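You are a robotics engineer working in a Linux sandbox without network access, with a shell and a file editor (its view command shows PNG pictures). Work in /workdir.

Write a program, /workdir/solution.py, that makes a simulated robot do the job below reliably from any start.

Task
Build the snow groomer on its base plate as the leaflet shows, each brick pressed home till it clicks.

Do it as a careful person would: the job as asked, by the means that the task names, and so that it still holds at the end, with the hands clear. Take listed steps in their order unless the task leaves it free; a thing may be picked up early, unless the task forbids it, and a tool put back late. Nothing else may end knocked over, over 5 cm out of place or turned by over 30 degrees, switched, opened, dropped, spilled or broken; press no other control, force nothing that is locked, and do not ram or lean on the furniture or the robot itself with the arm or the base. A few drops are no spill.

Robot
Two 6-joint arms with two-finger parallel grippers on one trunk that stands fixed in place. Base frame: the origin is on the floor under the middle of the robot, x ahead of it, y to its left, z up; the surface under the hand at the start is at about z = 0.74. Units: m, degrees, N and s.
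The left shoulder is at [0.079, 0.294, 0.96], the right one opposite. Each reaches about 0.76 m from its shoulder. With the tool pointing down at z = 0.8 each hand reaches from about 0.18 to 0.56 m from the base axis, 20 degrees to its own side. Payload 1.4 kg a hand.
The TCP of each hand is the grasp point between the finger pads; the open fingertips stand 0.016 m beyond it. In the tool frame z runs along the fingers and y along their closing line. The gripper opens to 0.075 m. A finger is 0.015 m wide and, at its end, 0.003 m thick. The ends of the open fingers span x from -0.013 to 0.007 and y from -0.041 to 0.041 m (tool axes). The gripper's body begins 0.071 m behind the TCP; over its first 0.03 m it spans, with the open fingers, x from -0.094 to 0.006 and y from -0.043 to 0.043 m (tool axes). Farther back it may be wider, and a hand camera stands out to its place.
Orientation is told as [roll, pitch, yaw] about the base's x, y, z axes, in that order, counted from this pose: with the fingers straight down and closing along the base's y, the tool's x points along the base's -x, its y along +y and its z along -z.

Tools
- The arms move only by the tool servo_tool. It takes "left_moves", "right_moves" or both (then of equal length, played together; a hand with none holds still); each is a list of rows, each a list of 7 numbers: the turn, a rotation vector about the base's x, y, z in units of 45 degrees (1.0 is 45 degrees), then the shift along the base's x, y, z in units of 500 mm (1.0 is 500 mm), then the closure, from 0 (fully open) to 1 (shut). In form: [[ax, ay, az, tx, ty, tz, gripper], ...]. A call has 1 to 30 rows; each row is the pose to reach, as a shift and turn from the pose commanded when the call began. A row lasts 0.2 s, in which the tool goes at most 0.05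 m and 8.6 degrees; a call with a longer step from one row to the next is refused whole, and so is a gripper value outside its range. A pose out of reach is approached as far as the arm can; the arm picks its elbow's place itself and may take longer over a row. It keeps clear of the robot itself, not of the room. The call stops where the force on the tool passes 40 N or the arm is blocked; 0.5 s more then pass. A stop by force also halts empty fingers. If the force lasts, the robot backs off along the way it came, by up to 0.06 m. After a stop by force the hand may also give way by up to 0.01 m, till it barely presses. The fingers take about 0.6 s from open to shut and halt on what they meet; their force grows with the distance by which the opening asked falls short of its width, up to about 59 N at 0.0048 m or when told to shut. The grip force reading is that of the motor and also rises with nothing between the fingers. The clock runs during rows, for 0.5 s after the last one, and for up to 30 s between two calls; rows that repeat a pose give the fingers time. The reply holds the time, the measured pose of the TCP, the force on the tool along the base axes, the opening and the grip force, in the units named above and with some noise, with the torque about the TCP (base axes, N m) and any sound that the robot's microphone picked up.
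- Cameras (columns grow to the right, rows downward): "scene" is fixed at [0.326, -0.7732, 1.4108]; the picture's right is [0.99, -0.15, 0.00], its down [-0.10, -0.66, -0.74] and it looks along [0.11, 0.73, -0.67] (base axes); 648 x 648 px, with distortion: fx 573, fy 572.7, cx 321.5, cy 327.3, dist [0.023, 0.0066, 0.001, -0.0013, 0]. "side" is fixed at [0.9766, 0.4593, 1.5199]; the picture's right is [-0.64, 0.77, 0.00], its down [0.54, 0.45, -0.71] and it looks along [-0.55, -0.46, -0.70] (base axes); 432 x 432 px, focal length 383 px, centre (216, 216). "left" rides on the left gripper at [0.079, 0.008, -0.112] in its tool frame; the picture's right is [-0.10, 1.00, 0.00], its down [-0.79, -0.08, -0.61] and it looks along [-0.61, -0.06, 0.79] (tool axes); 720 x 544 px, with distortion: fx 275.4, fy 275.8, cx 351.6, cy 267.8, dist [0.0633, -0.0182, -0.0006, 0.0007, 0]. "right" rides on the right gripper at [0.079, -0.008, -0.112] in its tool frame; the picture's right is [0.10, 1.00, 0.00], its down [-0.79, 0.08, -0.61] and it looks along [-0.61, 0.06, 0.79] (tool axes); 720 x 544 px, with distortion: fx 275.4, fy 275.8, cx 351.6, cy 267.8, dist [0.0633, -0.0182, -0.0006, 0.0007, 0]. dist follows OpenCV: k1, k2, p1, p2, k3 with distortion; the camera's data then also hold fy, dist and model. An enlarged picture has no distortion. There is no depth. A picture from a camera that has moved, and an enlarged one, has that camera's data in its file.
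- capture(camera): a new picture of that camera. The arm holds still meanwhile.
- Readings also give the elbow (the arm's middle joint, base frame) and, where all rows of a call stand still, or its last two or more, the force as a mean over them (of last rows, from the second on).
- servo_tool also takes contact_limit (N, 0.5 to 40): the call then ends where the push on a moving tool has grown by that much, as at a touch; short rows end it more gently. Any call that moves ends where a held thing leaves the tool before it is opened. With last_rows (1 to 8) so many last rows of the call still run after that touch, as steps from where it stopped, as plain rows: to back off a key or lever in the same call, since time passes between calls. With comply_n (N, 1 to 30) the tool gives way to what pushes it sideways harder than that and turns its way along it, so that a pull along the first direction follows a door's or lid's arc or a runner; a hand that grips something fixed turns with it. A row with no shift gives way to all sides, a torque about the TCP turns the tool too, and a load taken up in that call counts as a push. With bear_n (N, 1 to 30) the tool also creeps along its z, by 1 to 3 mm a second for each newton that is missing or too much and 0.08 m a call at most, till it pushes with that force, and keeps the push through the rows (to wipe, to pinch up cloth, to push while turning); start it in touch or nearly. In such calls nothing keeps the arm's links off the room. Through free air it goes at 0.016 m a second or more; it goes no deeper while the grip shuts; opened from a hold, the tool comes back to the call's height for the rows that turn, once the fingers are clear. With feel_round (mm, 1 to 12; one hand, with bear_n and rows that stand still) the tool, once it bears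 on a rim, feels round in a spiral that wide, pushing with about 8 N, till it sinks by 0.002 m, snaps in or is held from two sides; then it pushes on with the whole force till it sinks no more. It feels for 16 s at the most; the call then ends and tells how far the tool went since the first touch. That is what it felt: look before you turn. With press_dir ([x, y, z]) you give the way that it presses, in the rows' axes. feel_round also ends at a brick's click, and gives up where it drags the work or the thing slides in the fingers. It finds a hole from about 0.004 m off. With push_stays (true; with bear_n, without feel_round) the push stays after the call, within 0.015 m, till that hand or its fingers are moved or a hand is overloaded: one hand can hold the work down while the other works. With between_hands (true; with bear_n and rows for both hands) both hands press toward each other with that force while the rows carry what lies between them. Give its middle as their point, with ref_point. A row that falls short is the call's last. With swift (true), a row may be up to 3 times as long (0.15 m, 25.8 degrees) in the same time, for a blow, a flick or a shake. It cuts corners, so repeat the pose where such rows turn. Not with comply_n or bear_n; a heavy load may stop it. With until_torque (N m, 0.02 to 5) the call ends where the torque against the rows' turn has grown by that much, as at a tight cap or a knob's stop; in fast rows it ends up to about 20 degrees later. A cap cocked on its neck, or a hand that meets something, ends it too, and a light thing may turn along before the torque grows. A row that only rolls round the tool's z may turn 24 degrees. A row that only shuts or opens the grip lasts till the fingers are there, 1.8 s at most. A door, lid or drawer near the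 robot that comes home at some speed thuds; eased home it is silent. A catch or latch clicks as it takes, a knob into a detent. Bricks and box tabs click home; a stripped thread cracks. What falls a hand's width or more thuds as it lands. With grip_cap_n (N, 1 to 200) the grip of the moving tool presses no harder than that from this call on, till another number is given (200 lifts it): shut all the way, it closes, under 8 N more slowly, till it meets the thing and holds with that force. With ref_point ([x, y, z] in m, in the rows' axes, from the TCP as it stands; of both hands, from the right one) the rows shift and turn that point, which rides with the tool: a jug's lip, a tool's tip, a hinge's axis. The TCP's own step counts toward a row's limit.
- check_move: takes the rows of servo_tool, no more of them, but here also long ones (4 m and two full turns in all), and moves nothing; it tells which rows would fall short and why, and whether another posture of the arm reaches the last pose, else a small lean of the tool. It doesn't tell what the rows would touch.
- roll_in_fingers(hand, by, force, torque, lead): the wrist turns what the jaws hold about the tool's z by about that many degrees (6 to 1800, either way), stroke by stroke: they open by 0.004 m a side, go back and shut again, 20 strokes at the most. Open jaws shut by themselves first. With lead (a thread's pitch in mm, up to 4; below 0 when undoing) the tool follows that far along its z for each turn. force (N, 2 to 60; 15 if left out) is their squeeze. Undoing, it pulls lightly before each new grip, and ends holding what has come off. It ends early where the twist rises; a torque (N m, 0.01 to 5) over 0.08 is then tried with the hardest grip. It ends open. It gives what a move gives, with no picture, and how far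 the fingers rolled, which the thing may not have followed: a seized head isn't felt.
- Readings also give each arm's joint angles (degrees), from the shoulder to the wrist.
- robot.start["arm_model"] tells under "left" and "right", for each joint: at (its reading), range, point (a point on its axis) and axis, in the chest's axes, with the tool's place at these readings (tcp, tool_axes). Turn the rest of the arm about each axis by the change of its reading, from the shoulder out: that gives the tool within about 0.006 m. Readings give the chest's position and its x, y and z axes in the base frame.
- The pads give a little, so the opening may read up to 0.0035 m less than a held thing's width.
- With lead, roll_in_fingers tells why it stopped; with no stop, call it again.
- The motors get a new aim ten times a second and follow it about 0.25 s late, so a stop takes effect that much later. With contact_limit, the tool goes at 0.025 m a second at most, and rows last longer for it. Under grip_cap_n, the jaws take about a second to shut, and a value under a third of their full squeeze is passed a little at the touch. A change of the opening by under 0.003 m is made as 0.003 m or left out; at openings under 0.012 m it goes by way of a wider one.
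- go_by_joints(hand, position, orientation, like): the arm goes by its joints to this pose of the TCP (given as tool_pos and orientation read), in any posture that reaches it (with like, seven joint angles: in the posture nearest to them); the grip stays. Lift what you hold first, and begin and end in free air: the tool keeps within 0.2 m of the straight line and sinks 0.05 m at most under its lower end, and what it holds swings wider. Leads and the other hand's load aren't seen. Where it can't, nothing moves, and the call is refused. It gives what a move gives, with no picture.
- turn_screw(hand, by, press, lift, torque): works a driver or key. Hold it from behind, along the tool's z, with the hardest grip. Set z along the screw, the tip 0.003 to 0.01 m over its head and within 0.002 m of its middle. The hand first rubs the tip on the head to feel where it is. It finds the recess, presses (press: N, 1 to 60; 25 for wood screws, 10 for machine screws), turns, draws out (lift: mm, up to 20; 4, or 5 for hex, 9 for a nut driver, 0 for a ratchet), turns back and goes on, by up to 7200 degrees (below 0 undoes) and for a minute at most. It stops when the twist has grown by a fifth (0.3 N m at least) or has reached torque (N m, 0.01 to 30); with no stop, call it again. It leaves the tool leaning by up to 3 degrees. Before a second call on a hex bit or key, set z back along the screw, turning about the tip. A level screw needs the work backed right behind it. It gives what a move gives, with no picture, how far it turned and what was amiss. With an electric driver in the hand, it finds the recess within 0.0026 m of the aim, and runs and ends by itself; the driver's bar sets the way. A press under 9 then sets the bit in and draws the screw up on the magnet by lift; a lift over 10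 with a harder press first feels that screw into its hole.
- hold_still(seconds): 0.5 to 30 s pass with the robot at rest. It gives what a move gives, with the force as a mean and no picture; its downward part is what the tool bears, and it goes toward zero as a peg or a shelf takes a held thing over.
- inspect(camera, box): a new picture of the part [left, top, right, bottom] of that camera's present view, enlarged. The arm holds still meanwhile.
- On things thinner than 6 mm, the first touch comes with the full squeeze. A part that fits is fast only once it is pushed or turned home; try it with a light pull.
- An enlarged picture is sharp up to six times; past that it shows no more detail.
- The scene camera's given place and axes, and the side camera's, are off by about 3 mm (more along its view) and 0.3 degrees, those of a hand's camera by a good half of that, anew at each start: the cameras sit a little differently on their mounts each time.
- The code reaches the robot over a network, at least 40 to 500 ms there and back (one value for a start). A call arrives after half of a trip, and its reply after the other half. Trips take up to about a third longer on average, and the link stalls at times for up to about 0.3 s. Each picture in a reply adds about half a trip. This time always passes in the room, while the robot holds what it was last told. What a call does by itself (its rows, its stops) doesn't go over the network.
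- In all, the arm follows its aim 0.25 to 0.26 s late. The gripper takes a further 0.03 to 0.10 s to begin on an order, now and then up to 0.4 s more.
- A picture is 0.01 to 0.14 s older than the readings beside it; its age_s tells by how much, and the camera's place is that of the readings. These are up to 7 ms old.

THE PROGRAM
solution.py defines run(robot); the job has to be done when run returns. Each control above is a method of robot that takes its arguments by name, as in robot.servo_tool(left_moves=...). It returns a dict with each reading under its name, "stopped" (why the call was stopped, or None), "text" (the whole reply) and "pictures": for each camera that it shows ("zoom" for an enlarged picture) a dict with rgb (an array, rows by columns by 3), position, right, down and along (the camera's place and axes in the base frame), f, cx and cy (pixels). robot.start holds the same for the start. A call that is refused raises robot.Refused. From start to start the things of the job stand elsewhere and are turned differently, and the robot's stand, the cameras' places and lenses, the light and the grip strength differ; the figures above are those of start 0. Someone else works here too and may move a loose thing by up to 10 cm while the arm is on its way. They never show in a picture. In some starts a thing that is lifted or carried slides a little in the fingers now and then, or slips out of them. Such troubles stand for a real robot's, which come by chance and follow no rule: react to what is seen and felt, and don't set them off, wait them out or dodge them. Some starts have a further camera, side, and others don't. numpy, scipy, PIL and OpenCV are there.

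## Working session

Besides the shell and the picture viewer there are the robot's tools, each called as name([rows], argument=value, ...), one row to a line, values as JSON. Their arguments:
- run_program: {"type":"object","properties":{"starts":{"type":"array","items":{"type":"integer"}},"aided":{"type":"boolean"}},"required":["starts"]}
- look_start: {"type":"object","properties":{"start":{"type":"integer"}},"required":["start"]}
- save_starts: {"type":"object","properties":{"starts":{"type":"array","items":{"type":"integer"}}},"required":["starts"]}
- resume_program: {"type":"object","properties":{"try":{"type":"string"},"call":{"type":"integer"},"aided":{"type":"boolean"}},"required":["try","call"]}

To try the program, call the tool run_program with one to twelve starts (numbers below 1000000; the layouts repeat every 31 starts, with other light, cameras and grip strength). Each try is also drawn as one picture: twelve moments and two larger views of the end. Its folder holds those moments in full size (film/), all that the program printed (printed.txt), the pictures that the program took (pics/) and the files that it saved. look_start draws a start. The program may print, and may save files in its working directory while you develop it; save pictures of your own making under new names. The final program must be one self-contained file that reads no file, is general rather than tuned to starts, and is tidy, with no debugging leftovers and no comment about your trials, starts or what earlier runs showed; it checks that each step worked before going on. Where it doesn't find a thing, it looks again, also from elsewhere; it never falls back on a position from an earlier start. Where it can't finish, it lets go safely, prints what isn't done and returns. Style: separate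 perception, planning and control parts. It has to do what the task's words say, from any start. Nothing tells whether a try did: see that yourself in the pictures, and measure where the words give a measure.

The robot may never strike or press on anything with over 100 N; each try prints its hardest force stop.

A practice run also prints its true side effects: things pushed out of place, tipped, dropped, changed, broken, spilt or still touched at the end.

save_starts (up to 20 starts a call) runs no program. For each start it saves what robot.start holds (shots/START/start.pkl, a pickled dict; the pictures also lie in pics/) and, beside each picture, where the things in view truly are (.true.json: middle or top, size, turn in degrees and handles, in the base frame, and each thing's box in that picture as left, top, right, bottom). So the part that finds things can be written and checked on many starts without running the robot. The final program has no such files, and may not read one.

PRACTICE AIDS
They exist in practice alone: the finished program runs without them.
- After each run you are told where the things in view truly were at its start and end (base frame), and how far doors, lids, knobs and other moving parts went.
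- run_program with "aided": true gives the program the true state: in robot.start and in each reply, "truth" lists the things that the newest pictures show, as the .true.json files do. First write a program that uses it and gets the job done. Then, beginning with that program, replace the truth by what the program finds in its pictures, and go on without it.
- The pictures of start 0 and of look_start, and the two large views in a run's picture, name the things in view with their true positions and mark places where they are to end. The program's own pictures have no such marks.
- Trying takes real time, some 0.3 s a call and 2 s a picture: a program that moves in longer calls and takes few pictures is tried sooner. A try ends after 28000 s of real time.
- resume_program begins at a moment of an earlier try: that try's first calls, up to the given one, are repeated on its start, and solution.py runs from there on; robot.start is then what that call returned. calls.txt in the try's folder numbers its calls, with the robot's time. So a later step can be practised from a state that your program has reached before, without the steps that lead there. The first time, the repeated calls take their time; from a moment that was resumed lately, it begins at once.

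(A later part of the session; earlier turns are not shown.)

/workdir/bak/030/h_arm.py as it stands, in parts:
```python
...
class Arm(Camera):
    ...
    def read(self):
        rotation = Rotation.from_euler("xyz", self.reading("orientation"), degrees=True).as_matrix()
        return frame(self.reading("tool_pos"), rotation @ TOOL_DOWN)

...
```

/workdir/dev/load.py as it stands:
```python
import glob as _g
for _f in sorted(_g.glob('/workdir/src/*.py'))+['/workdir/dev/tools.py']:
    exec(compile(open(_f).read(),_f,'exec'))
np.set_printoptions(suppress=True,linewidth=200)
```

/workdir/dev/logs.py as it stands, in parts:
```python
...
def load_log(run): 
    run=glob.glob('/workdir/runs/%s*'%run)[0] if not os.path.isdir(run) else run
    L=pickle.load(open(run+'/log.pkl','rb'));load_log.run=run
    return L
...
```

```bash
cd /workdir; cat src/d_survey.py
```

```text
# ======================================================================================
# Perception: finding things by their colour against the mat
# ======================================================================================

WORK_AREA = np.array([[0.15, -0.85], [0.95, 0.85]])     # least and greatest x and y that are looked at


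def in_work_area(points):
    return ((points[..., :2] > WORK_AREA[0]) & (points[..., :2] < WORK_AREA[1])).all(-1)


def silhouette(view, points, grow=0):
    mask = np.zeros(view.valid.shape, np.uint8)
    if (apply(inv(view.pose), points)[:, 2] > 0.02).all():
        hull = cv2.convexHull(np.round(view.project(points)).astype(np.int32))
        cv2.fillConvexPoly(mask, hull, 1)
        if grow:
            cv2.polylines(mask, [hull], True, 1, 2 * int(np.ceil(grow)))
    return mask > 0


def morph(mask, operation, size):
    kernel = cv2.getStructuringElement(cv2.MORPH_ELLIPSE, (int(size) | 1,) * 2)
    return cv2.morphologyEx(mask.astype(np.uint8), operation, kernel) > 0


def regions(mask):
    """The connected parts of a mask, largest first."""
    count, labels, stats, _ = cv2.connectedComponentsWithStats(mask.astype(np.uint8))
    return [labels == i for i in sorted(range(1, count), key=lambda i: -stats[i, 4])[:60] if stats[i, 4] >= 8]


def pixels_of(mask):
    return np.argwhere(mask)[:, ::-1].astype(float)


class Colours:
    """Sorts the pixels of a view by their tint, measured against the green of the mat."""

    def __init__(self, view, table, like=None):
        red, green, blue = np.moveaxis(view.log, 2, 0)
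        tint, self.level = np.dstack([red - green, blue - green]), view.log.mean(2)
        grid = np.stack(np.meshgrid(*map(np.arange, view.size)), -1).astype(float)
        self.ground = view.onto_level(grid, table)
        self.open = (view.valid > 0) & in_work_area(self.ground) & ~view.hand_mask
        green = self.open & (tint[..., 0] < -0.03) & (abs(tint[..., 1] + 0.33) < 0.2) & (self.level > 3.8)
        if green.sum() > 5000:
            self.mat_tint, self.mat_level = np.median(tint[green], axis=0), np.median(self.level[green])
        else:
            self.mat_tint, self.mat_level = (like.mat_tint, like.mat_level) if like else ((-0.14, -0.29), 4.8)
        a, b = np.moveaxis(tint - self.mat_tint, 2, 0)
        self.mat = self.open & (np.hypot(a, 0.8 * b) < 0.1) & (self.level > self.mat_level - 0.9)
        rest = self.open & ~self.mat
        self.kinds = {"blue": rest & (b - a > 0.27) & (a < 0.04), "red": rest & (a > 0.42) & (b > -0.2 * a),
                      "warm": rest & (a > 0.15) & (b < -0.2 * a - 0.1)}
        self.kinds["plain"] = rest & ~np.any(list(self.kinds.values()), axis=0)

    def within_mat(self):
        """The pixels inside the mat's outline; the table's rim beyond it is as warm as a yellow brick."""
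        pieces = regions(morph(self.mat, cv2.MORPH_OPEN, 5))
        mask = np.zeros(self.mat.shape, np.uint8)
        if pieces:
            large = np.any([piece for piece in pieces if piece.sum() > 0.1 * pieces[0].sum()], axis=0)
            cv2.fillConvexPoly(mask, cv2.convexHull(pixels_of(large).astype(np.int32)), 1)
        return mask > 0


def fit_outline(view, shape, pose, mask):
    """Moves the pose till the shape's silhouette has the extent of the mask in all directions."""
    angles = np.arange(32) * np.pi / 16
    ways = np.array([np.cos(angles), np.sin(angles)])
    extent = (pixels_of(mask) @ ways).max(0) - 0.6      # blur spreads a patch
    per_mm = view.scale(pose[:3, 3]) / 1000

    def misfit(x):
        drawn = (view.project(apply(pose @ twist(x), shape.outline)) @ ways).max(0)
        return np.r_[(drawn - extent) / per_mm, x / view.leeway]

    return pose @ twist(least_squares(misfit, np.zeros(6), x_scale=view.leeway, loss="cauchy", f_scale=2.5).x)


def miscoloured(view, colours, parts, pose):
    """The area, in studs, of blue that shows outside the model with this pose and of mat that shows inside it."""
    mask = covered(view, [(shape, pose @ place) for shape, place in parts], 0)
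    wrong = morph(np.where(mask, colours.mat, colours.kinds["blue"]), cv2.MORPH_OPEN, 3)
    return wrong.sum() / (PITCH * view.scale(pose[:3, 3])) ** 2


def fit_model(view, parts, guesses, others=(), span=0.006):
    """The pose and score of the plate with what is built on it; the studs repeat, so their neighbours are tried."""
    colours = Colours(view, guesses[0][2, 3]) if span > 0.004 else None

    def weighed(pose):
        edges = Edges(view, parts, pose, others)
        evidence = ((edges.agreement(pose) - 0.3) * (1 + edges.on_body)).sum() if len(edges) else -np.inf
        return evidence - (60 * miscoloured(view, colours, parts, pose) if colours else 0), pose

    poses = [search(view, parts, pose, [span, span, 0, 0, 0, 4 * span], FREE, others, step=0.002, tries=2)[0] for pose in guesses]
    fits = [weighed(pose) for pose in poses + [refine([view], parts, pose, FREE, others) for pose in guesses]]
    evidence, best = max(fits, key=lambda fit: fit[0])
    for _ in range(3 if colours else 0):
        fits = [weighed(refine([view], parts, best @ frame((u * PITCH, v * PITCH, 0)), FREE, others))
                for u, v in itertools.product((-1, 0, 1), repeat=2) if u or v]
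        more, other = max(fits, key=lambda fit: fit[0])
        if more < evidence + 50:
            break
        evidence, best = more, other
    return best, match(view, parts, best, others)


def plate_guesses(view, colours, table, bridge):
    """Poses of the plate that the blue patches of a view suggest; gaps of `bridge` pixels don't part a patch."""
    blue = morph(colours.kinds["blue"], cv2.MORPH_OPEN, 3)
    for patch in regions(morph(blue, cv2.MORPH_CLOSE, bridge))[:4]:
        ground = view.onto_level(pixels_of(patch), table + THIN)
        centre, sides, angle = cv2.minAreaRect(ground[:, :2].astype(np.float32))
        if 0.13 < max(sides) < 0.29 and 0.08 < min(sides) < 0.2:
            guess = upright(*centre, table, np.radians(angle + 90 * (sides[0] < sides[1])))
            yield fit_outline(view, BASE_PLATE, guess, patch)


def find_plate(camera, wide, world):
    """The pose of the plate that a wide view shows and the enlarged view that it was fitted in, or None."""
    colours, bridge = Colours(wide, world.table), 25 if world.built else 7
    for guess in plate_guesses(wide, colours, world.table, bridge):
        view = camera.look(apply(guess, BASE_PLATE.corners * 1.25), 160)
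        close = plate_guesses(view, Colours(view, world.table, colours), world.table, bridge * view.f[0] / wide.f[0])
        guess = next(close, guess)
        ends = guess @ BASE_PLATE.turns
        if not world.built:
            ends = [min(ends, key=lambda end: 0 if world.plate is None else gap(end, world.plate)[1])]
        pose, score = max((fit_model(view, world.model(), [end]) for end in ends), key=lambda fit: fit[1])
        if score > 0.6:
            return pose, view


KINDS = {"red": "red", "yellow": "warm", "orange": "warm", "black": "plain", "grey": "plain", "white": "plain"}
SHADES = {"black": -1.33, "grey": -0.23, "white": 0.31}       # log brightness against the mat's


@dataclass(eq=False)
class Find:
    """A brick seen in a view; `shade` tells black, grey and white ones of one shape apart."""
    shape: Shape
    pose: np.ndarray
    score: float
    shade: float


def covered(view, things, grow):
    """The pixels on which these things, given as (shape, pose), show."""
    mask = np.zeros(view.valid.shape, bool)
    for shape, pose in things:
        mask |= silhouette(view, apply(pose, shape.outline), grow * view.scale(pose[:3, 3]))
    return mask


def patches(view, colours, known, grow):
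    """The patches on the mat that the known things don't account for, as (kind of colour, mask)."""
    taken, found = covered(view, known, grow), []
    calm = colours.mat | taken | view.hand_mask
    for kind in ("red", "warm", "plain"):
        for patch in regions(morph(colours.kinds[kind] & colours.within_mat & ~taken, cv2.MORPH_OPEN, 3)):
            ground = colours.ground[patch]
            per_mm = view.scale(ground.mean(0)) / 1000
            ring = morph(patch, cv2.MORPH_DILATE, 9 + 8 * per_mm) & ~morph(patch, cv2.MORPH_DILATE, 5)
            thick = cv2.distanceTransform(patch.astype(np.uint8), cv2.DIST_L2, 3).max() + 0.5
            if (80 < patch.sum() / per_mm ** 2 < 16000 and thick / per_mm > 3.5 and np.ptp(ground, axis=0).max() < 0.3
                    and colours.mat[ring].mean() > 0.25 and calm[ring].mean() > 0.4):
                found.append((kind, patch))
    return found


def shade_of(view, colours, shape, pose):
    """How bright the brick is against the mat round it. A face may glare, so the darker parts count more."""
    body = silhouette(view, apply(pose, shape.corners * 0.92))
    ring = silhouette(view, apply(pose, shape.outline), 0.02 * view.scale(pose[:3, 3])) & colours.mat
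    ground = np.percentile(colours.level[ring], 70) if ring.any() else colours.mat_level
    return np.percentile(colours.level[body], (10, 75)) @ (0.6, 0.4) - ground if body.any() else 0.0


def shades_in(view, bricks, table):
    """The shades of those bricks that a wide view shows whole, by brick."""
    colours, shades = Colours(view, table), {}
    for brick in bricks:
        pixels = view.project(apply(brick.pose, brick.shape.corners))
        if view.inside(pixels, 8).all() and view.at(colours.open, pixels).all():
            pose, score = search(view, alone(brick.shape), brick.pose, [0.014, 0.014, 0, 0, 0, 0], NEARBY, step=0.002, tries=2)
            if score > 0.35 and not is_gone(view, colours, brick.shape, pose):
                shades[brick] = shade_of(view, colours, brick.shape, pose)
    return shades


def fit_patch(view, colours, patch, shapes, table, others):
    """The brick, of these shapes and standing on the table, that fits a patch best."""
    ground = view.onto_level(pixels_of(patch), table + BRICK / 2)
    middle, extent = ground.mean(0), np.linalg.norm(ground - ground.mean(0), axis=1).max()
    finds = []
    for shape in shapes:
        guess = upright(*view.onto_level(pixels_of(patch).mean(0), table + shape.height / 2)[:2], table, 0)
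        span = np.clip(extent - shape.radius, 0.008, 0.03)
        whirl = 0 if len(shape.studs) == 1 else shape.period / 2
        pose, score = search(view, alone(shape), guess, [span, span, 0, 0, 0, whirl], ON_TABLE, others, step=0.002)
        mask = silhouette(view, apply(pose, shape.corners)) & colours.open
        if mask.any():
            score += 0.3 * (mask[patch].mean() - 1) - 0.8 * colours.mat[mask].mean()
            finds.append(Find(shape, pose, score, shade_of(view, colours, shape, pose)))
    return max(finds, key=lambda find: find.score, default=None)


def build_of(shape):
    return (KINDS[shape.colour], shape.form, shape.height, *shape.half)


def alike(a, b):
    """Whether two shapes differ in nothing but their shade."""
    return build_of(a) == build_of(b)


def is_gone(view, colours, shape, pose):
    """Whether a view shows bare mat where the brick should be."""
    mask = silhouette(view, apply(pose, shape.corners))
    return mask.sum() > 20 and colours.mat[mask].mean() > 0.8


def find_bricks(camera, wide, colours, world, wanted):
    """The missing bricks that show in a wide view at places that are `wanted`; each is looked at closely."""
    shapes = world.missing()
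    spots = [wide.onto_level(pixels_of(patch), world.table + BRICK / 2)
             for kind, patch in patches(wide, colours, world.things(), 0.009)
             if any(KINDS[shape.colour] == kind for shape in shapes) and wide.inside(pixels_of(patch), 2).all()]
    spots = sorted((spot for spot in spots if wanted(spot.mean(0))), key=lambda spot: np.linalg.norm(spot[0] - wide.eye))
    finds = []
    while spots:
        view = camera.look(spots[0], wide.scale(spots[0][0]) * 0.33)
        shown = [spot is spots[0] or view.inside(view.project(spot), 12).all() for spot in spots]
        middles = np.array([spot.mean(0) for spot, seen in zip(spots, shown) if seen])
        spots = [spot for spot, seen in zip(spots, shown) if not seen]
        close, tried = Colours(view, world.table, colours), np.zeros(view.valid.shape, bool)
        for _ in range(3):
            known = world.things() + [(find.shape, find.pose) for find in finds]
            for kind, patch in patches(view, close, known, 0.004):
                middle = view.onto_level(pixels_of(patch).mean(0), world.table + BRICK / 2)
                if tried[patch].mean() < 0.9 and np.linalg.norm(middles - middle, axis=1).min() < 0.05:
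                    fitting = {build_of(shape): shape for shape in shapes if KINDS[shape.colour] == kind}.values()
                    find = fit_patch(view, close, patch, fitting, world.table, known)
                    if find and find.score > 0.5:
                        finds.append(find)
                    else:
                        tried |= patch
    return finds


NEARBY = np.array([0.01, 0.01, 0.004, 0.015, 0.015, 0.2])
FALLEN = np.array([0.01, 0.01, 0.002, 0.1, 0.1, 0.2])
SEATED = np.array([0.0003, 0.0003, 0.0003, 0.003, 0.003, 0.003])
IN_FINGERS = np.array([0.002, 0.002, 0.002, 0.02, 0.02, 0.02])
BETWEEN_PADS = np.array([0.002, 0.002, 0.002, 0.0005, 0.002, 0.0005])
SLIDING = np.array([0.003, 0.001, 0.003, 0.02, 0.06, 0.02])       # how far a brick may well be off in the fingers


def fit_near(view, shape, pose, span, others):
    """The pose and score of a brick that is thought to lie within `span` of this pose."""
    whirl = 0 if len(shape.studs) == 1 else min(0.2, 15 * span)
    return search(view, alone(shape), pose, [span, span, 0, 0, 0, whirl], NEARBY, others)


def shows_through(view, shape, pose, others):
    """How well the edges show that a brick with this pose would hide."""
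    edges = Edges(view, others, np.eye(4))
    behind = behind_planes(shape.planes, apply(inv(pose), edges.points), apply(inv(pose), view.eye))
    return edges.agreement(np.eye(4), 1.5)[behind].sum() / max(behind.sum(), 12)


def elsewhere(view, shape, pose, others):
    """Where a brick is if a view plainly shows that it doesn't have this pose; if it is gone, this pose; else None."""
    there = match(view, alone(shape), refine([view], alone(shape), pose, SEATED, others), others)
    better, score = search(view, alone(shape), pose, [0.006, 0.006, 0.004, 0, 0, 0.1], NEARBY, others, step=0.002)
    if shows_through(view, shape, pose, others) > max(there + 0.2, 0.3) or max(there, score) < 0.15:
        return pose
    plausible = (better - pose)[2, 3] > -0.002 and np.linalg.norm((better - pose)[:2, 3]) > 0.001
    return better if plausible and score > max(there + 0.15, 0.45) else None


def fit_held(view, shape, held, sure):
    """The pose in the tool's frame and the score of a brick in the fingers; `sure` is the score that it last had.

    It is sought close by first. Between the pads it can only slide, and swing about their closing line."""
    middle = view.tool @ frame(apply(held, UP * shape.height / 2))
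    parts = [(shape, inv(middle) @ view.tool @ held)]
    edges, fits = Edges(view, parts, middle), [(0, 0, middle)]
    for spans, step in (([0.003, 0.001, 0.003, 0, 0, 0], 0.0004), ([0.01, 0.001, 0.01, 0, 0.35, 0], 0.001)):
        if len(edges) < 10 or max(fit[1] for fit in fits) > sure - 0.05:
            break
        grid = pose_grid(middle, spans, [step] * 3 + [step / 0.02] * 3)
        for index in np.argsort(-edges.score(grid, 0.5 * step * view.scale(middle[:3, 3]), most=200))[:12:3]:
            pose = refine([view], parts, grid[index], BETWEEN_PADS, reaches=(6, 4, 3, 2))
            for pose in (pose, refine([view], parts, pose, IN_FINGERS, reaches=(3, 2, 1.5, 1.5))):
                score, moved = match(view, parts, pose), untwist(inv(middle) @ pose)
                fits.append((score - 0.03 * np.linalg.norm(moved / SLIDING), score, pose))
    _, score, pose = max(fits, key=lambda fit: fit[0])
    return inv(view.tool) @ pose @ parts[0][1], score


def sits_as_before(view, shape, held):
    """Whether the edges of a brick in the fingers still show where they did."""
    pose = view.tool @ held
    edges = Edges(view, alone(shape), pose)
    fitted = refine([view], alone(shape), pose, IN_FINGERS)
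    if len(edges) < 10 or edges.score(fitted) < 0.45:
        return False
    moved = edges.slopes(pose) @ untwist(inv(pose) @ fitted)
    return np.sqrt(np.mean(moved ** 2)) < max(1.0, 0.0002 * view.scale(pose[:3, 3]))


def find_strays(view, shape, last, world):
    """Where a brick that fell from this pose seems to be, best first."""
    things, finds, tinted = world.things(), [], Colours(view, world.table).kinds[KINDS[shape.colour]]
    for drop in np.arange(0, last[2, 3] - world.table + 0.003, 0.005):
        pose, score = search(view, alone(shape), raised(last, -drop), [0.024, 0.024, 0, 0, 0, 0.3], FALLEN, things, step=0.002)
        mask = silhouette(view, apply(pose, shape.corners))
        if score > 0.5 and tinted[mask].mean() > 0.5:
            finds.append(Find(shape, pose, score, 0))
    return sorted(finds, key=lambda find: -find.score)
```

```bash
cd /workdir; cat dev/trace.py; ls runs/031_start146 | head; grep -n "shut at\|slipped\|isn't where" runs/031_start146/trace.txt | head -20
```

```text
# ---- dev-only tracing (appended to the solution in practice builds)
import pickle, time, traceback, resource
TRACE = open('trace.txt', 'w') if __name__ != 'offline' else None
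LOG = []
def say(*a):
    print('[%d]' % (len(LOG) - 1), *a, file=TRACE, flush=True)
def fmt(T, n=1): return ' '.join('%.*f' % (n, x) for x in np.r_[T[:3, 3] * 1e3, np.degrees(rotvec(T))])
def tilt_name(g): return '%d/%d%s%s' % (round(np.degrees(np.arcsin(np.clip(-g.pose[2, 0], -1, 1)))), round(g.width * 1e3), 't' * g.touch, 'k' * (not np.allclose(g.pose, g.approach)))
def wrap_method(cls, name, before=None, after=None):
    old = getattr(cls, name) if cls else globals()[name]
    def new(*a, **k):
        if before: before(*a, **k)
        r = old(*a, **k)
        if after: after(r, *a, **k)
        return r
    if cls: setattr(cls, name, new)
    else: globals()[name] = new
def _strip(r): return {k: ({c: {x: y for x, y in p.items() if x != 'rgb'} for c, p in v.items()} if k == 'pictures' else v) for k, v in r.items()}
def _logged(r, self, name, **a):
    LOG.append((name, a, _strip(r)))
    if len(LOG) % 100 == 0: pickle.dump(LOG, open('log.pkl', 'wb'))
    extra = [x[:110] for x in r['text'].split('\n') if not x.startswith(('left_', 'right_', 'chest', 'time_s', 'right joints', 'left joints', 'taken', 'stops so far', 'stopped in')) and 'has an f, cx' not in x]
    if extra or r['stopped']: say('      ~', {k: v for k, v in a.items() if 'moves' not in k and k != 'press_dir'}, (r['stopped'] or '').split('hand): ')[-1].split('; the comm')[0].replace('the force on the tool changed by as much as was asked', 'contact'), *extra)
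wrap_method(Link, '__init__', after=lambda r, self, robot: LOG.append(('start', {}, _strip(robot.start))))
wrap_method(Link, 'call', after=_logged)
wrap_method(Job, 'carry_out', before=lambda self, s: say('STEP', 'drag' if s.brick is None else ('BUILD ' if s.seat else 'relay ') + s.brick.shape.name, [h.name for h in self.hands if h.model is s.hold.arm][0], tilt_name(s.hold.grasp), 'cost %.1f' % s.cost, 'from', np.round((s.brick.pose if s.brick else self.world.plate)[:2, 3], 3), 'to', np.round(s.goal[:2, 3], 3), 't=%.0f' % self.hands[0].link.readings['time_s']))
wrap_method(None, 'fit_near', after=lambda r, view, shape, pose, span, others: say('   near %.2f' % r[1], fmt(inv(pose) @ r[0])))
wrap_method(None, 'fit_held', after=lambda r, view, shape, held, sure: say('   held %.2f' % r[1], fmt(inv(held) @ r[0])))
_sc = [0]
wrap_method(None, 'fit_model', after=lambda r, view, parts, poses, others=(), span=.006: (_sc.__setitem__(0, r[1]), (span > .004 or r[1] < .6) and say('   model %.2f' % r[1], fmt(inv(poses[0]) @ r[0]))))
wrap_method(Insertion, 'measure', after=lambda r, self, span=0: say('   E' + 'w' * (span > .004) + 't' * bool(self.touching), *(self.amiss() * 1e3).round(1), *np.degrees(rotvec(r)).round(1), '| off %.2f' % (1e3 * self.offset(r)), 'sc %.2f %.2f' % (self.load.score, _sc[0]), 'F', *self.hand.force))
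wrap_method(Insertion, 'nudge', after=lambda r, self, shift, by=(0,0,0), row_shift=0: self.touching and say('     n', *(np.array(shift) * 1e3).round(1), *(['by', *np.degrees(by).round(1)] if np.any(by) else []), '->', *(self.amiss() * 1e3).round(1), 'lead', *(self.lead() * 1e3).round(1), 'F %.1f' % self.hand.force[2]))
wrap_method(Insertion, 'rub', before=lambda self, aim: say('   rub aim %.1f T%.1f' % (aim * 1e3, self.TOUCH)))
wrap_method(Insertion, 'touch_down', before=lambda self: say('   LAND', *(self.amiss() * 1e3).round(1), 'T%.1f' % self.TOUCH))
wrap_method(Arm, 'shift_push', after=lambda r, self, force, point: say('   press 99', 'F', *self.force, 'T', *self.reading('wrist_torque')))
_rng = np.random.default_rng(int(time.time() * 1e3) % 100000)
wrap_method(Insertion, '__init__', after=lambda r, self, *a: setattr(self, 'TOUCH', _rng.choice([1.2, 2.0, 2.8])))
wrap_method(Hand, 'ease', after=lambda r, self, point: say('   ease', 'F', *self.force, 'T', *self.reading('wrist_torque')))
wrap_method(Hand, 'straddle', after=lambda r, self, pose, grasp, locate: say('   straddled', *((self.pose - r @ grasp.approach)[:3, 3] * 1e3).round(1), 'F', *self.force))
CASES = []
def _keep(kind, view, **k):
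    w = _J[0].world
    CASES.append(dict(kind=kind, i=len(LOG) - 1, pose=view.pose, tool=view.tool, blockers=view.blockers, plate=w.plate, table=w.table, built=[LEAFLET.index(s) for s in w.built], loose=[(b.shape.name, b.pose) for b in w.loose], **k))
_J = []
wrap_method(Job, '__init__', after=lambda r, self, robot: _J.append(self))
wrap_method(Arm, 'press', after=lambda r, self, force, point: say('   press %.0f' % force, 'F', *self.force, 'T', *self.reading('wrist_torque')))
wrap_method(Hand, 'take', after=lambda r, self, pose, grasp, locate: say('   shut %.1f' % (self.opening * 1e3), fmt(inv(grasp.pose) @ inv(r))))
wrap_method(Hand, 'tamp', before=lambda self, poke: say('TAMP', self.name, (poke.pose[:3, 3] * 1e3).round(), tilt_name(poke)), after=lambda r, self, poke: say('   short', self.unclicked))
wrap_method(None, 'elsewhere', after=lambda r, view, shape, pose, others: say('   seat', shape, r is not None and fmt(inv(pose) @ r)))
wrap_method(None, 'scatter', after=lambda r, *a: say('   scatter %.1f' % (r * 1e3)))
wrap_method(None, 'find_strays', after=lambda r, view, shape, last, world: say('STRAY', shape, [('%.2f' % x.score, fmt(inv(last) @ x.pose), world.bears(shape, x.pose)) for x in r[:4]]))
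wrap_method(Job, 'finish', after=lambda r, self: say('FINISH built', len(self.world.built), 'home', self.active.link.bricks_home, 't=%.0f' % self.active.link.readings['time_s'], 'plate', fmt(self.world.plate)))
wrap_method(Insertion, 'run', after=lambda r, self: say('   DONE short', len(self.world.built) - self.hand.link.bricks_home, 'q', np.degrees(self.hand.q).round()))
wrap_method(World, 'add', after=lambda r, self, finds: say('   found', ', '.join('%s %.2f/%.1f' % (f.shape.name.replace(' brick', ''), f.score, f.shade) for f in finds), '| missing', len(self.missing())))
wrap_method(Job, 'calibrate', after=lambda r, self: [say('CAL', h.name, np.degrees(h.model.values[:9]).round(1).tolist(), (h.model.values[9:] * 1e3).round(1).tolist(), 'tips', h.model.tips is not None, 'table %.4f' % self.world.table) for h in self.hands])
wrap_method(Job, 'compare_shades', after=lambda r, self, views: [say('SHADE', b.shape.colour, b.pose[:2, 3].round(2), '%.2f' % np.median(b.shades), *np.sort(b.shades).round(1)) for b in self.world.lookalikes()])
wrap_method(Mishap, '__init__', before=lambda self, *a: say('MISHAP', *a))
wrap_method(None, 'fit_held', after=lambda r, view, shape, held, sure: _keep('held', view, shape=shape.name, held=held, sure=sure, fit=r[0], score=r[1]))
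wrap_method(None, 'elsewhere', after=lambda r, view, shape, pose, others: _keep('seat', view, shape=shape.name, at=pose, others=[(s.name, p) for s, p in others], fit=r, mask=np.packbits(view.hand_mask)))
wrap_method(None, 'find_strays', after=lambda r, view, shape, last, world: _keep('stray', view, shape=shape.name, at=last, mask=np.packbits(view.hand_mask)))
class _Abort(BaseException): pass
def _watch(r, self, name, **a):
    if len(LOG) > 1900: raise _Abort
wrap_method(Link, 'call', after=_watch)
_run = run
def run(robot):
    t = time.process_time()
    try:
        _run(robot)
    except _Abort:
        say('ABORTED')
    except Exception:
        say(traceback.format_exc()); raise
    finally:
        say('END cpu %.0f' % (time.process_time() - t), 'MB', resource.getrusage(0).ru_maxrss // 1000)
        pickle.dump(LOG, open('log.pkl', 'wb'))
        pickle.dump(CASES, open('cases.pkl', 'wb'))
calls.txt
cases.pkl
film
film.png
log.pkl
pics
printed.txt
solution.py
trace.txt
26:[67] MISHAP the right hand shut at 0 mm instead of 25 mm
234:[395] MISHAP the red 2x6 brick isn't where it was
261:[436] MISHAP the red 2x6 brick slipped out of the left hand
277:[472] MISHAP the right hand shut at 0 mm instead of 25 mm
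285:[487] MISHAP the right hand shut at 0 mm instead of 25 mm
293:[503] MISHAP the right hand shut at 0 mm instead of 25 mm
308:[539] MISHAP the right hand shut at 0 mm instead of 25 mm
```

```bash
cd /workdir; sed -n '14,30p;225,325p' runs/031_start146/trace.txt | cut -c1-200
```

```text
[49]    found yellow 1x2 0.71/-0.6, yellow 1x2 0.75/-0.5, white 2x4 0.77/-1.4, grey round 0.64/-0.3, red 2x6 0.79/-0.7, orange round 0.81/-0.5, white 2x4 0.78/0.3, white 2x4 0.71/-0.2 | missing 1
[49]    scatter 1.9
[49] CAL right [-0.4, -0.0, 0.3, 3.0, 1.7, -0.2, 0.2, 0.3, 0.5] [1.0, 1.5, -6.1, -0.4, 2.6, 1.5, 0.1, -0.1, -0.4] tips True table 0.7417
[49] CAL left [-0.2, -0.1, 0.6, -0.2, -0.7, 1.5, 0.5, 0.1, 1.1] [0.5, 0.5, -1.0, -3.4, -0.7, -0.5, -0.1, 0.1, 0.4] tips True table 0.7417
[52]    found red 2x4 slope 0.81/-0.6 | missing 0
[52] SHADE black [ 0.33 -0.1 ] -1.18 -1.3 -1.3 -1.3 -1.2 -1.2 -1.1 -1.1
[52] SHADE white [0.33 0.03] 0.30 0.3 0.3 0.3 0.3 0.3 0.3 0.4 0.4
[52] SHADE black [0.36 0.12] -1.30 -1.4 -1.4 -1.3 -1.3 -1.3 -1.3 -0.9
[52] SHADE grey [0.61 0.25] -0.32 -0.4 -0.4 -0.2 -0.1
[52] STEP drag right 0/25t cost 3.5 from [ 0.476 -0.066] to [ 0.45 -0.11] t=101
[55]    model 0.85 3.7 3.7 2.2 -0.2 0.3 0.0
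[63]    straddled 1.0 -1.4 -1.3 F 0.2 0.8 3.1
[67] MISHAP the right hand shut at 0 mm instead of 25 mm
[69]    found  | missing 0
[69] STEP drag right 10/25t cost 3.6 from [ 0.479 -0.069] to [ 0.45 -0.11] t=137
[71]    model 0.83 -4.3 -5.1 1.4 -0.1 0.3 0.0
[85]    straddled -0.8 -0.9 -1.9 F 2.3 1.8 -0.3
[385]    Et 0.1 0.3 2.7 -0.8 -0.3 0.2 | off 0.32 sc 0.78 0.78 F 3.7 2.3 1.2
[386]      n 3.9 0.0 0.0 -> 0.7 0.3 3.1 lead -1.6 -0.2 0.5 F -1.2
[387]       ~ {}  heard: click
[387]    press 18 F 2.0 0.4 15.8 T -0.06 0.21 -0.02
[389]    ease F -2.4 -0.4 4.0 T 0.01 0.03 -0.01
[393]    model 0.78 -0.2 0.2 3.1 -0.1 0.2 0.2
[393]    DONE short 0 q [ 26.  47.  73.  56.  88. -64.]
[393] STEP BUILD red 2x6 brick right 10/32 cost 0.9 from [ 0.416 -0.257] to [0. 0.] t=616
[395]    near 0.37 9.8 -13.3 4.2 -0.4 0.0 -1.1
[395] MISHAP the red 2x6 brick isn't where it was
[398]    found red 2x6 0.80/-0.4 | missing 0
[398] STEP BUILD red 2x6 brick right 0/32 cost 0.8 from [ 0.36  -0.281] to [0. 0.] t=629
[400]    near 0.85 -0.6 0.3 1.9 -0.0 -0.1 0.4
[402]    near 0.88 -0.6 -0.4 0.1 -0.0 0.0 0.1
[404]    shut 30.5 0.4 0.0 -0.3 0.1 0.1 -0.3
[406]    held 0.83 -1.8 -0.1 0.1 0.1 0.1 0.2
[408]    model 0.77 -4.3 -2.2 2.4 -0.2 0.3 -0.2
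[408]    Ew 2.6 -2.2 36.3 0.4 0.0 0.7 | off 3.46 sc 0.83 0.77 F -2.7 -1.2 -0.4
[410]    E -1.7 0.9 27.4 -0.2 -0.3 -0.3 | off 2.07 sc 0.83 0.75 F -0.5 -1.2 0.7
[412]    E 0.6 3.0 8.7 -0.1 -0.2 -0.1 | off 3.26 sc 0.83 0.75 F -0.7 0.6 1.5
[414]    E -0.8 3.2 6.5 -0.2 -0.3 -0.1 | off 3.37 sc 0.83 0.74 F 1.2 1.4 0.6
[416]    E 0.1 1.4 6.7 -0.1 -0.2 -0.3 | off 1.62 sc 0.83 0.75 F -3.0 -1.2 0.4
[418]    E 1.4 0.5 7.6 0.1 -0.1 -0.3 | off 1.68 sc 0.83 0.75 F -2.9 -1.5 -0.1
[418]    LAND 1.4 0.5 7.6 T1.2
[419]      n -0.7 0.0 -5.2 -> 0.2 -0.1 3.9 lead -0.0 -1.3 -1.6 F 0.9
[420]    Et 0.2 0.0 3.8 -0.1 -0.2 -0.3 | off 0.39 sc 0.83 0.75 F 0.3 -0.3 0.9
[421]       ~ {}  heard: click
[421]    press 18 F -0.9 1.5 17.0 T -0.08 0.02 -0.01
[423]    ease F -2.6 -1.8 5.9 T 0.13 -0.11 -0.03
[427]    model 0.79 0.5 0.5 3.1 -0.1 0.2 0.0
[427]    DONE short 0 q [24. 48. 70. 60. 88. 24.]
[427] STEP relay red 2x6 brick left 0/32 cost 6.0 from [0.438 0.367] to [0.41 0.09] t=669
[430]    near 0.84 -2.5 0.9 -2.8 0.1 -0.1 -0.2
[432]    near 0.84 -0.6 -1.3 0.3 -0.1 0.1 -0.2
[434]    shut 30.7 0.4 -0.0 -0.8 -0.1 0.1 0.2
[436]       ~ {} the held thing left the tool
[436] MISHAP the red 2x6 brick slipped out of the left hand
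[438] STRAY red 2x6 brick [('0.87', '-3.2 1.2 -27.7 0.1 0.4 -3.4', np.True_), ('0.87', '-3.2 1.2 -27.8 0.1 0.4 -3.4', np.True_), ('0.62', '-1.9 5.0 -21.6 2.2 -0.7 -3.6', np.True_), ('0.51', '-0.4 8.2 
[440]    found  | missing 0
[440] STEP relay red 2x6 brick left -10/32 cost 6.1 from [0.434 0.365] to [0.41 0.09] t=696
[442]    near 0.82 0.6 2.6 -2.7 0.4 0.2 0.2
[444]    near 0.83 0.1 -0.1 0.1 -0.0 0.0 0.1
[446]    shut 30.8 0.4 -0.1 -0.3 -0.3 -0.1 0.1
[448]    held 0.78 -0.3 -0.2 0.3 -0.0 0.0 0.0
[450]    held 0.78 0.1 -0.0 -0.3 -0.1 -0.2 -0.2
[455] STEP BUILD red 2x6 brick right 0/25t cost 2.3 from [0.41 0.09] to [-0.032  0.   ] t=719
[458]    near 0.86 8.3 1.5 3.8 0.7 -0.0 0.1
[460]    near 0.86 -0.7 -0.2 -0.1 0.1 0.0 -0.0
[462]    near 0.85 0.5 -0.1 0.4 0.0 -0.2 0.0
[464]    near 0.85 -0.0 -0.1 0.3 0.0 -0.1 -0.0
[466]    near 0.85 0.1 0.4 0.5 -0.0 -0.2 0.0
[468]    straddled -0.3 1.1 -0.9 F 1.9 1.8 1.7
[472] MISHAP the right hand shut at 0 mm instead of 25 mm
[474]    found  | missing 0
[474] STEP BUILD red 2x6 brick right 0/25t cost 5.3 from [0.416 0.096] to [-0.032  0.   ] t=748
[476]    near 0.83 -3.9 0.8 3.8 0.7 -0.1 -0.3
[478]    near 0.86 1.2 0.1 1.3 0.0 -0.2 -0.0
[480]    near 0.85 -0.5 0.9 -0.3 0.0 -0.0 0.1
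[482]    near 0.86 -0.2 -0.2 -0.8 -0.1 0.2 -0.0
[484]    straddled 0.7 1.5 1.0 F 1.7 -0.1 1.1
[487] MISHAP the right hand shut at 0 mm instead of 25 mm
[489]    found  | missing 0
[489] STEP BUILD red 2x6 brick right 0/25t cost 5.1 from [0.413 0.096] to [-0.032  0.   ] t=768
[491]    near 0.85 -0.4 -0.1 3.6 0.7 -0.1 0.0
[493]    near 0.86 0.8 -0.3 1.4 0.1 -0.1 -0.0
[495]    near 0.86 0.0 -0.0 -0.5 -0.0 0.1 -0.0
[497]    near 0.84 -0.6 -0.1 -1.0 -0.0 0.3 -0.0
[499]    straddled 1.1 1.5 -1.1 F 0.0 0.9 0.5
[503] MISHAP the right hand shut at 0 mm instead of 25 mm
[505]    found  | missing 0
[505] STEP relay red 2x6 brick left -10/32 cost 5.5 from [0.413 0.095] to [0.41 0.09] t=791
[508]    near 0.81 -8.8 -1.3 -2.5 0.0 0.6 -0.1
[510]    near 0.83 -1.0 -0.9 0.3 -0.1 -0.0 -0.2
[512]    near 0.82 -0.0 -0.1 0.7 -0.1 0.1 0.1
[514]    shut 30.7 -1.6 -0.1 -2.1 -0.3 -0.3 0.2
[517]    held 0.80 -0.3 -0.1 -0.3 0.1 -0.0 0.0
[519]    held 0.79 -0.0 0.0 0.0 0.0 -0.0 0.0
[524] STEP BUILD red 2x6 brick right 0/25t cost 5.3 from [0.41  0.089] to [-0.032  0.   ] t=816
[527]    near 0.85 7.9 1.3 4.2 0.8 -0.2 -0.0
[529]    near 0.87 -0.1 -0.4 -0.7 0.0 0.0 -0.1
[531]    near 0.85 -0.0 0.0 0.9 -0.0 -0.0 -0.0
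[533]    near 0.85 -0.1 0.2 0.5 -0.0 0.1 0.0
[535]    straddled -0.6 -0.1 -0.7 F 3.1 2.7 3.8
[539] MISHAP the right hand shut at 0 mm instead of 25 mm
[541]    found  | missing 0
[541] STEP relay red 2x6 brick left 10/32 cost 5.5 from [0.416 0.094] to [0.41 0.09] t=844
[544]    near 0.84 -15.5 -2.1 -1.7 -0.4 0.7 -0.4
[546]    near 0.85 -1.8 -1.0 0.0 0.0 -0.3 -0.1
[548]    near 0.86 -0.3 0.1 0.5 -0.0 -0.0 -0.0
[550]    shut 30.7 -1.4 0.1 -1.3 0.1 -0.2 -0.5
[553]    held 0.82 -0.2 0.1 -0.2 -0.0 -0.0 0.0
[555]    held 0.81 -0.0 0.0 -0.0 0.0 -0.0 0.0
[559] STEP relay red 2x6 brick left -10/32 cost 5.5 from [0.409 0.091] to [0.41 0.09] t=869
[561]    near 0.82 -1.5 -0.5 -2.4 0.0 0.5 -0.0
[563]    near 0.83 0.3 0.1 0.5 -0.1 0.2 0.1
[565]    shut 30.8 -0.3 -0.2 0.1 -0.5 0.1 -0.2
[567]    held 0.80 -0.3 0.3 -0.2 0.0 -0.1 -0.1
[569]    held 0.78 -0.0 -0.1 -0.9 -0.4 -0.1 0.1
[574] STEP relay red 2x6 brick left -10/32 cost 5.5 from [0.41 0.09] to [0.41 0.09] t=887
[576]    near 0.82 -0.4 0.2 -1.6 -0.1 0.5 0.1
[578]    near 0.83 0.8 0.5 -0.6 0.0 0.2 0.1
```

```bash
cd /workdir; cat src/e_calib.py; cat dev/pics.py | head -30; sed -n '462,473p' runs/031_start146/calls.txt | cut -c1-220
```

```text
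# ======================================================================================
# Perception: where the hands truly are
# ======================================================================================

class ArmModel:
    """How a hand and its camera differ from the motor readings.

    The values are the joints' offsets, their sag, the camera's mount, and the TCP's error in a middle posture.
    The last is small, since the readings are zeroed there."""

    USUAL = np.r_[np.radians([0, -0.2, 0.6, 0, 0, 0, 0.6, 0, 0.7]), np.zeros(9)]
    SPREAD = np.r_[np.radians([0.6, 0.4, 0.6, 3.5, 2.5, 2.5, 0.3, 0.5, 0.4]), [0.002] * 3, [0.003] * 3, [0.0015] * 3]
    STRAIGHT = np.radians(12)       # the least bend of the elbow

    def __init__(self, kinematics, mount):
        self.kinematics, self.mount, self.base = kinematics, mount, kinematics.base
        self.middle = kinematics.inverse(frame((self.base[0] + 0.35, self.base[1], TABLE + 0.15), TOOL_DOWN))
        self.adopt(self.USUAL)
        self.leeway = np.array([0.05, 0.05, 0.03, 0.1, 0.1, 0.2])
        self.tips = None        # the middle between the fingertips in the camera's frame

    def adopt(self, values):
        self.values, forward = values, self.kinematics.forward
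        self.shift = values[15:] - (forward(self.middle + self.offsets(self.middle)) - forward(self.middle))[:3, 3]
        self.true_mount = self.mount @ twist(values[9:15])

    def offsets(self, q):
        """True joint angles less read ones."""
        upper, fore, hand = np.moveaxis(np.sin(np.cumsum((q - self.kinematics.zero)[..., 1:4], -1)), -1, 0)
        sag = np.stack([0 * hand, upper + 0.6 * fore - 1.2, fore - 0.9, hand, 0 * hand, 0 * hand], -1)
        return self.values[:6] + sag * np.r_[0, self.values[6:9], 0, 0]

    def shift_at(self, azimuth, bend):
        """It is the joints that make the shift, so it differs toward a stretched elbow."""
        out, link, half = outward(azimuth), self.kinematics.upper, np.maximum(bend, self.STRAIGHT) / 2
        along = out @ self.shift
        made = 2 * link * (np.cos(half - along / (2 * link * np.sin(half))) - np.cos(half))
        return self.shift + out * (made - along)[..., None]

    def forward(self, q):
        """The true pose of the tool at these readings."""
        q = q + self.offsets(q)
        azimuth, _, bend = (q - self.kinematics.zero)[:3]
        return shifted(self.kinematics.forward(q), self.shift_at(azimuth, bend))

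    def correction(self, q):
        """Takes the read tool pose at these joint angles to the true one."""
        return self.forward(q) @ inv(self.kinematics.forward(q))

    def solve(self, pose):
        """For a true pose or a stack of them: the readings, the true joint angles and the bend left in the elbow."""
        kinematics = self.kinematics
        true = kinematics.inverse(pose)
        azimuth, _, bend = np.moveaxis((true - kinematics.zero)[..., :3], -1, 0)
        left = np.sqrt(np.maximum(bend ** 2 + 8 * (outward(azimuth) @ self.shift) / kinematics.upper, 0))
        q = kinematics.inverse(shifted(pose, -self.shift_at(azimuth, (bend + left) / 2)))
        return q - self.offsets(q - self.offsets(q)), true, np.minimum(bend, left)

    def joints(self, pose):
        """The readings that go with a true pose or a stack of them; NaN where out of reach."""
        return self.solve(pose)[0]

    def margin(self, pose):
        """How far, in degrees, the pose is from a joint's end or a stretched elbow."""
        read, true, bend = self.solve(pose)
        room = np.minimum(np.minimum(read, true) - self.kinematics.low, self.kinematics.high - np.maximum(read, true))
        return np.nan_to_num(np.degrees(np.minimum(room.min(-1), bend - self.STRAIGHT)), nan=-90.0)


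def finger_corner(view, guess):
    """The pixel of a finger's corner, or None unless it stands out as a dark wedge against plain ground."""
    grey = cv2.getRectSubPix(view.rgb.mean(2).astype(np.float32), (41, 41), tuple(guess))
    patch = cv2.resize(grey, None, fx=5, fy=5, interpolation=cv2.INTER_CUBIC)
    finger, ground = np.percentile(patch[150:], 10), np.median(patch[:100])
    dark = regions(patch < (finger + ground) / 2)
    if not dark or ground < 1.5 * finger:
        return None
    column, row = pixels_of(dark[0]).T
    corner = np.array([column[row < row.min() + 12].mean(), row.min()])
    distance = np.linalg.norm(np.stack(np.meshgrid(*[np.arange(205)] * 2), -1) - corner, axis=2)
    around = patch[(distance < 35) & ~morph(dark[0], cv2.MORPH_DILATE, 21)]
    if abs(corner - 102).max() > 50 or not 0.24 < dark[0][distance < 35].mean() < 0.36:
        return None
    return guess + (corner - 102) / 5 if np.percentile(around, 97) < 1.35 * np.percentile(around, 3) else None


def find_fingertips(views, mount, opening):
    """The middle between the open fingers' corners in the camera's frame, or None."""
    lens, across, rays = views[0], np.array([0, (opening + FINGER[0, 3]) / 2, 0]), []
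    for side in (-1, 1):
        guess = lens.pixels(apply(inv(mount), FINGER_POINT + side * across))
        corners = [c for c in (finger_corner(view, guess) for view in views) if c is not None]
        if not corners:
            return None
        rays.append(np.r_[(np.median(corners, axis=0) - lens.c) / lens.f, 1])
    depths = np.linalg.lstsq(np.c_[-rays[0], rays[1]], 2 * across @ mount[:3, :3], rcond=None)[0]
    middle = depths @ rays / 2
    return middle if np.linalg.norm(apply(mount, middle) - FINGER_POINT) < 0.012 else None


@dataclass
class Sighting:
    """The base plate's pose in a hand camera's frame, with the arm's readings at that moment."""
    model: ArmModel
    q: np.ndarray
    read: np.ndarray
    plate: np.ndarray

    def seen(self):
        return self.model.correction(self.q) @ self.read @ self.model.true_mount @ self.plate


def scatter(sightings, plate):
    """How far from that pose the worst quarter of the sightings put the plate."""
    return np.percentile([gap(s.seen(), plate)[0] for s in sightings], 75)


def calibrate(sightings):
    """Fits the arms' errors so that all sightings show one level plate, and returns its pose."""
    arms = list(dict.fromkeys(s.model for s in sightings))

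    def unpack(x):
        for arm, values in zip(arms, x[4:].reshape(len(arms), -1)):
            arm.adopt(values)
        return upright(*x[:4])

    def misfit(x):
        plate = unpack(x)
        terms = [(arm.values - arm.USUAL) / arm.SPREAD for arm in arms] + [[(plate[2, 3] - TABLE) / 0.01]]
        for s in sightings:
            shift = 0.0007 + 0.002 * np.linalg.norm(s.plate[:3, 3])
            terms.append(untwist(inv(plate) @ s.seen()) / np.r_[[shift] * 3, [0.004] * 3])
        for arm in arms:
            if arm.tips is not None:
                terms.append((apply(arm.true_mount, arm.tips) - FINGER_POINT) / 0.0002)
        return np.concatenate(terms)

    guess = sightings[0].seen()
    start = np.concatenate([[*guess[:2, 3], TABLE, yaw_of(guess)]] + [arm.values for arm in arms])
    return unpack(least_squares(misfit, start, x_scale=0.003, loss="soft_l1", f_scale=2.0, max_nfev=25).x)
import sys
exec(open('/workdir/dev/load.py').read()); import pickle; exec(open('/workdir/dev/logs.py').read())
L=load_log(sys.argv[1]); ims=[]
for i in map(int,sys.argv[2:]):
    while not (L[i][0] in('capture','inspect') and L[i][2].get('pictures')): i+=1
    c=list(L[i][2]['pictures'])[0]
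    im=cv2.imread(pic_path(L,i,c)); im=cv2.resize(im,(440,332)); cv2.putText(im,str(i),(5,25),0,0.8,(0,255,255),2); ims.append(im)
while len(ims)%3: ims.append(0*ims[0])
cv2.imwrite('/tmp/m.png',np.vstack([np.hstack(ims[i:i+3]) for i in range(0,len(ims),3)]))
462 732.9 s inspect
463 734.0 s servo_tool
464 734.1 s inspect
465 735.6 s servo_tool
466 735.7 s inspect
467 737.3 s servo_tool
468 738.3 s servo_tool
469 739.2 s servo_tool
470 740.2 s servo_tool
471 741.4 s servo_tool
472 742.2 s servo_tool
473 747.6 s servo_tool
```

```bash
cd /workdir; python dev/pics.py 031_start146 464 466 482 497 533 404; cat dev/logs.py; cat > /tmp/a.py <<'E'
exec(open('/workdir/dev/load.py').read()); import pickle; exec(open('/workdir/dev/logs.py').read())
L=load_log('031_start146')
for i in list(range(465,473))+list(range(532,540)):
    n,a,r=L[i]
    if n=='servo_tool':
        print(i, np.round(np.array(a['right_moves'][-1])[3:]*[500,500,500,1],2), np.round(np.array(r['right_tool_pos'])*1e3,1), r['right_contact_force'], r['right_opening'])
E
python /tmp/a.py
```

```text
# offline helpers (exec after load.py)
import os,json,glob
def load_log(run): 
    run=glob.glob('/workdir/runs/%s*'%run)[0] if not os.path.isdir(run) else run
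    L=pickle.load(open(run+'/log.pkl','rb'));load_log.run=run
    return L
def with_pics(L,i):
    r=dict(L[i][2]);r['pictures']={c:dict(p,rgb=cv2.imread(pic_path(L,i,c))[:,:,::-1].copy()) for c,p in r.get('pictures',{}).items()}
    return r
def pic_path(L,i,c='zoom'):
    if i==0: return '%s/pics/000_%s.png'%(load_log.run,c)
    files=sorted((f for f in glob.glob(load_log.run+'/pics/*.png') if '/000_' not in f),key=lambda f:int(os.path.basename(f).split('_')[0]))
    return files[sum(bool(x[2].get('pictures')) for x in L[1:i])]
def read_pose(r,n): return frame(r[n+'_tool_pos'],Rotation.from_euler('xyz',r[n+'_orientation'],degrees=True).as_matrix()@TOOL_DOWN)
class Replay:
    class Refused(Exception): pass
    class End(BaseException): pass
    def __init__(s,run,stop=None):
        s.L=load_log(run);s.i=0;s.start=with_pics(s.L,0);s.stop=stop or len(s.L)-1
    def __getattr__(s,name):
        def f(**k):
            if s.i>=s.stop: raise s.End()
            s.i+=1
            assert s.L[s.i][0]==name,(s.i,s.L[s.i][0],name)
            return with_pics(s.L,s.i)
        return f
465 [-0.02 -0.05 -6.41  0.61] [407.9 105.1 788.1] [1.6, 2.4, 0.8] 0.0295
467 [0.   0.   0.   0.65] [408.6 106.6 789.4] [-2.7, -3.3, 0.6] 0.0265
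468 [-0.05 -0.19 -3.26  0.65] [408.1 106.3 786.5] [1.9, 1.8, 1.7] 0.0265
469 [0. 0. 0. 1.] [408.3 107.1 786.6] [1.4, 0.8, 1.8] 0.0
470 [0.   0.   0.   0.61] [410.1 108.6 787.1] [4.0, 4.3, 3.6] 0.0289
471 [ 0.37  0.35 35.03  0.61] [407.4 106.4 817.4] [-0.2, 0.0, -1.8] 0.029
472 [3.07 2.55 4.73 0.61] [410.8 109.6 824.7] [1.8, 2.6, 0.3] 0.029
532 [-0.06 -0.09 -6.05  0.61] [408.8 103.1 788.6] [-0.4, 0.5, 1.0] 0.029
534 [0.   0.   0.   0.65] [407.9 103.1 787.1] [3.2, 3.8, 1.8] 0.026
535 [ 0.01  0.02 -3.32  0.65] [407.8 103.4 786.4] [3.1, 2.7, 3.8] 0.026
536 [0. 0. 0. 1.] [409.2 105.6 786.8] [4.1, 3.2, 3.9] 0.0
537 [0.   0.   0.   0.61] [409.7 105.9 786.7] [-3.1, -3.8, 2.3] 0.029
538 [ 0.27  0.27 35.04  0.61] [408.6 104.7 818.2] [-2.6, -1.9, 0.1] 0.029
539 [1.37 1.47 3.54 0.61] [410.3 106.4 822.9] [-3.6, -2.6, 0.3] 0.029
```

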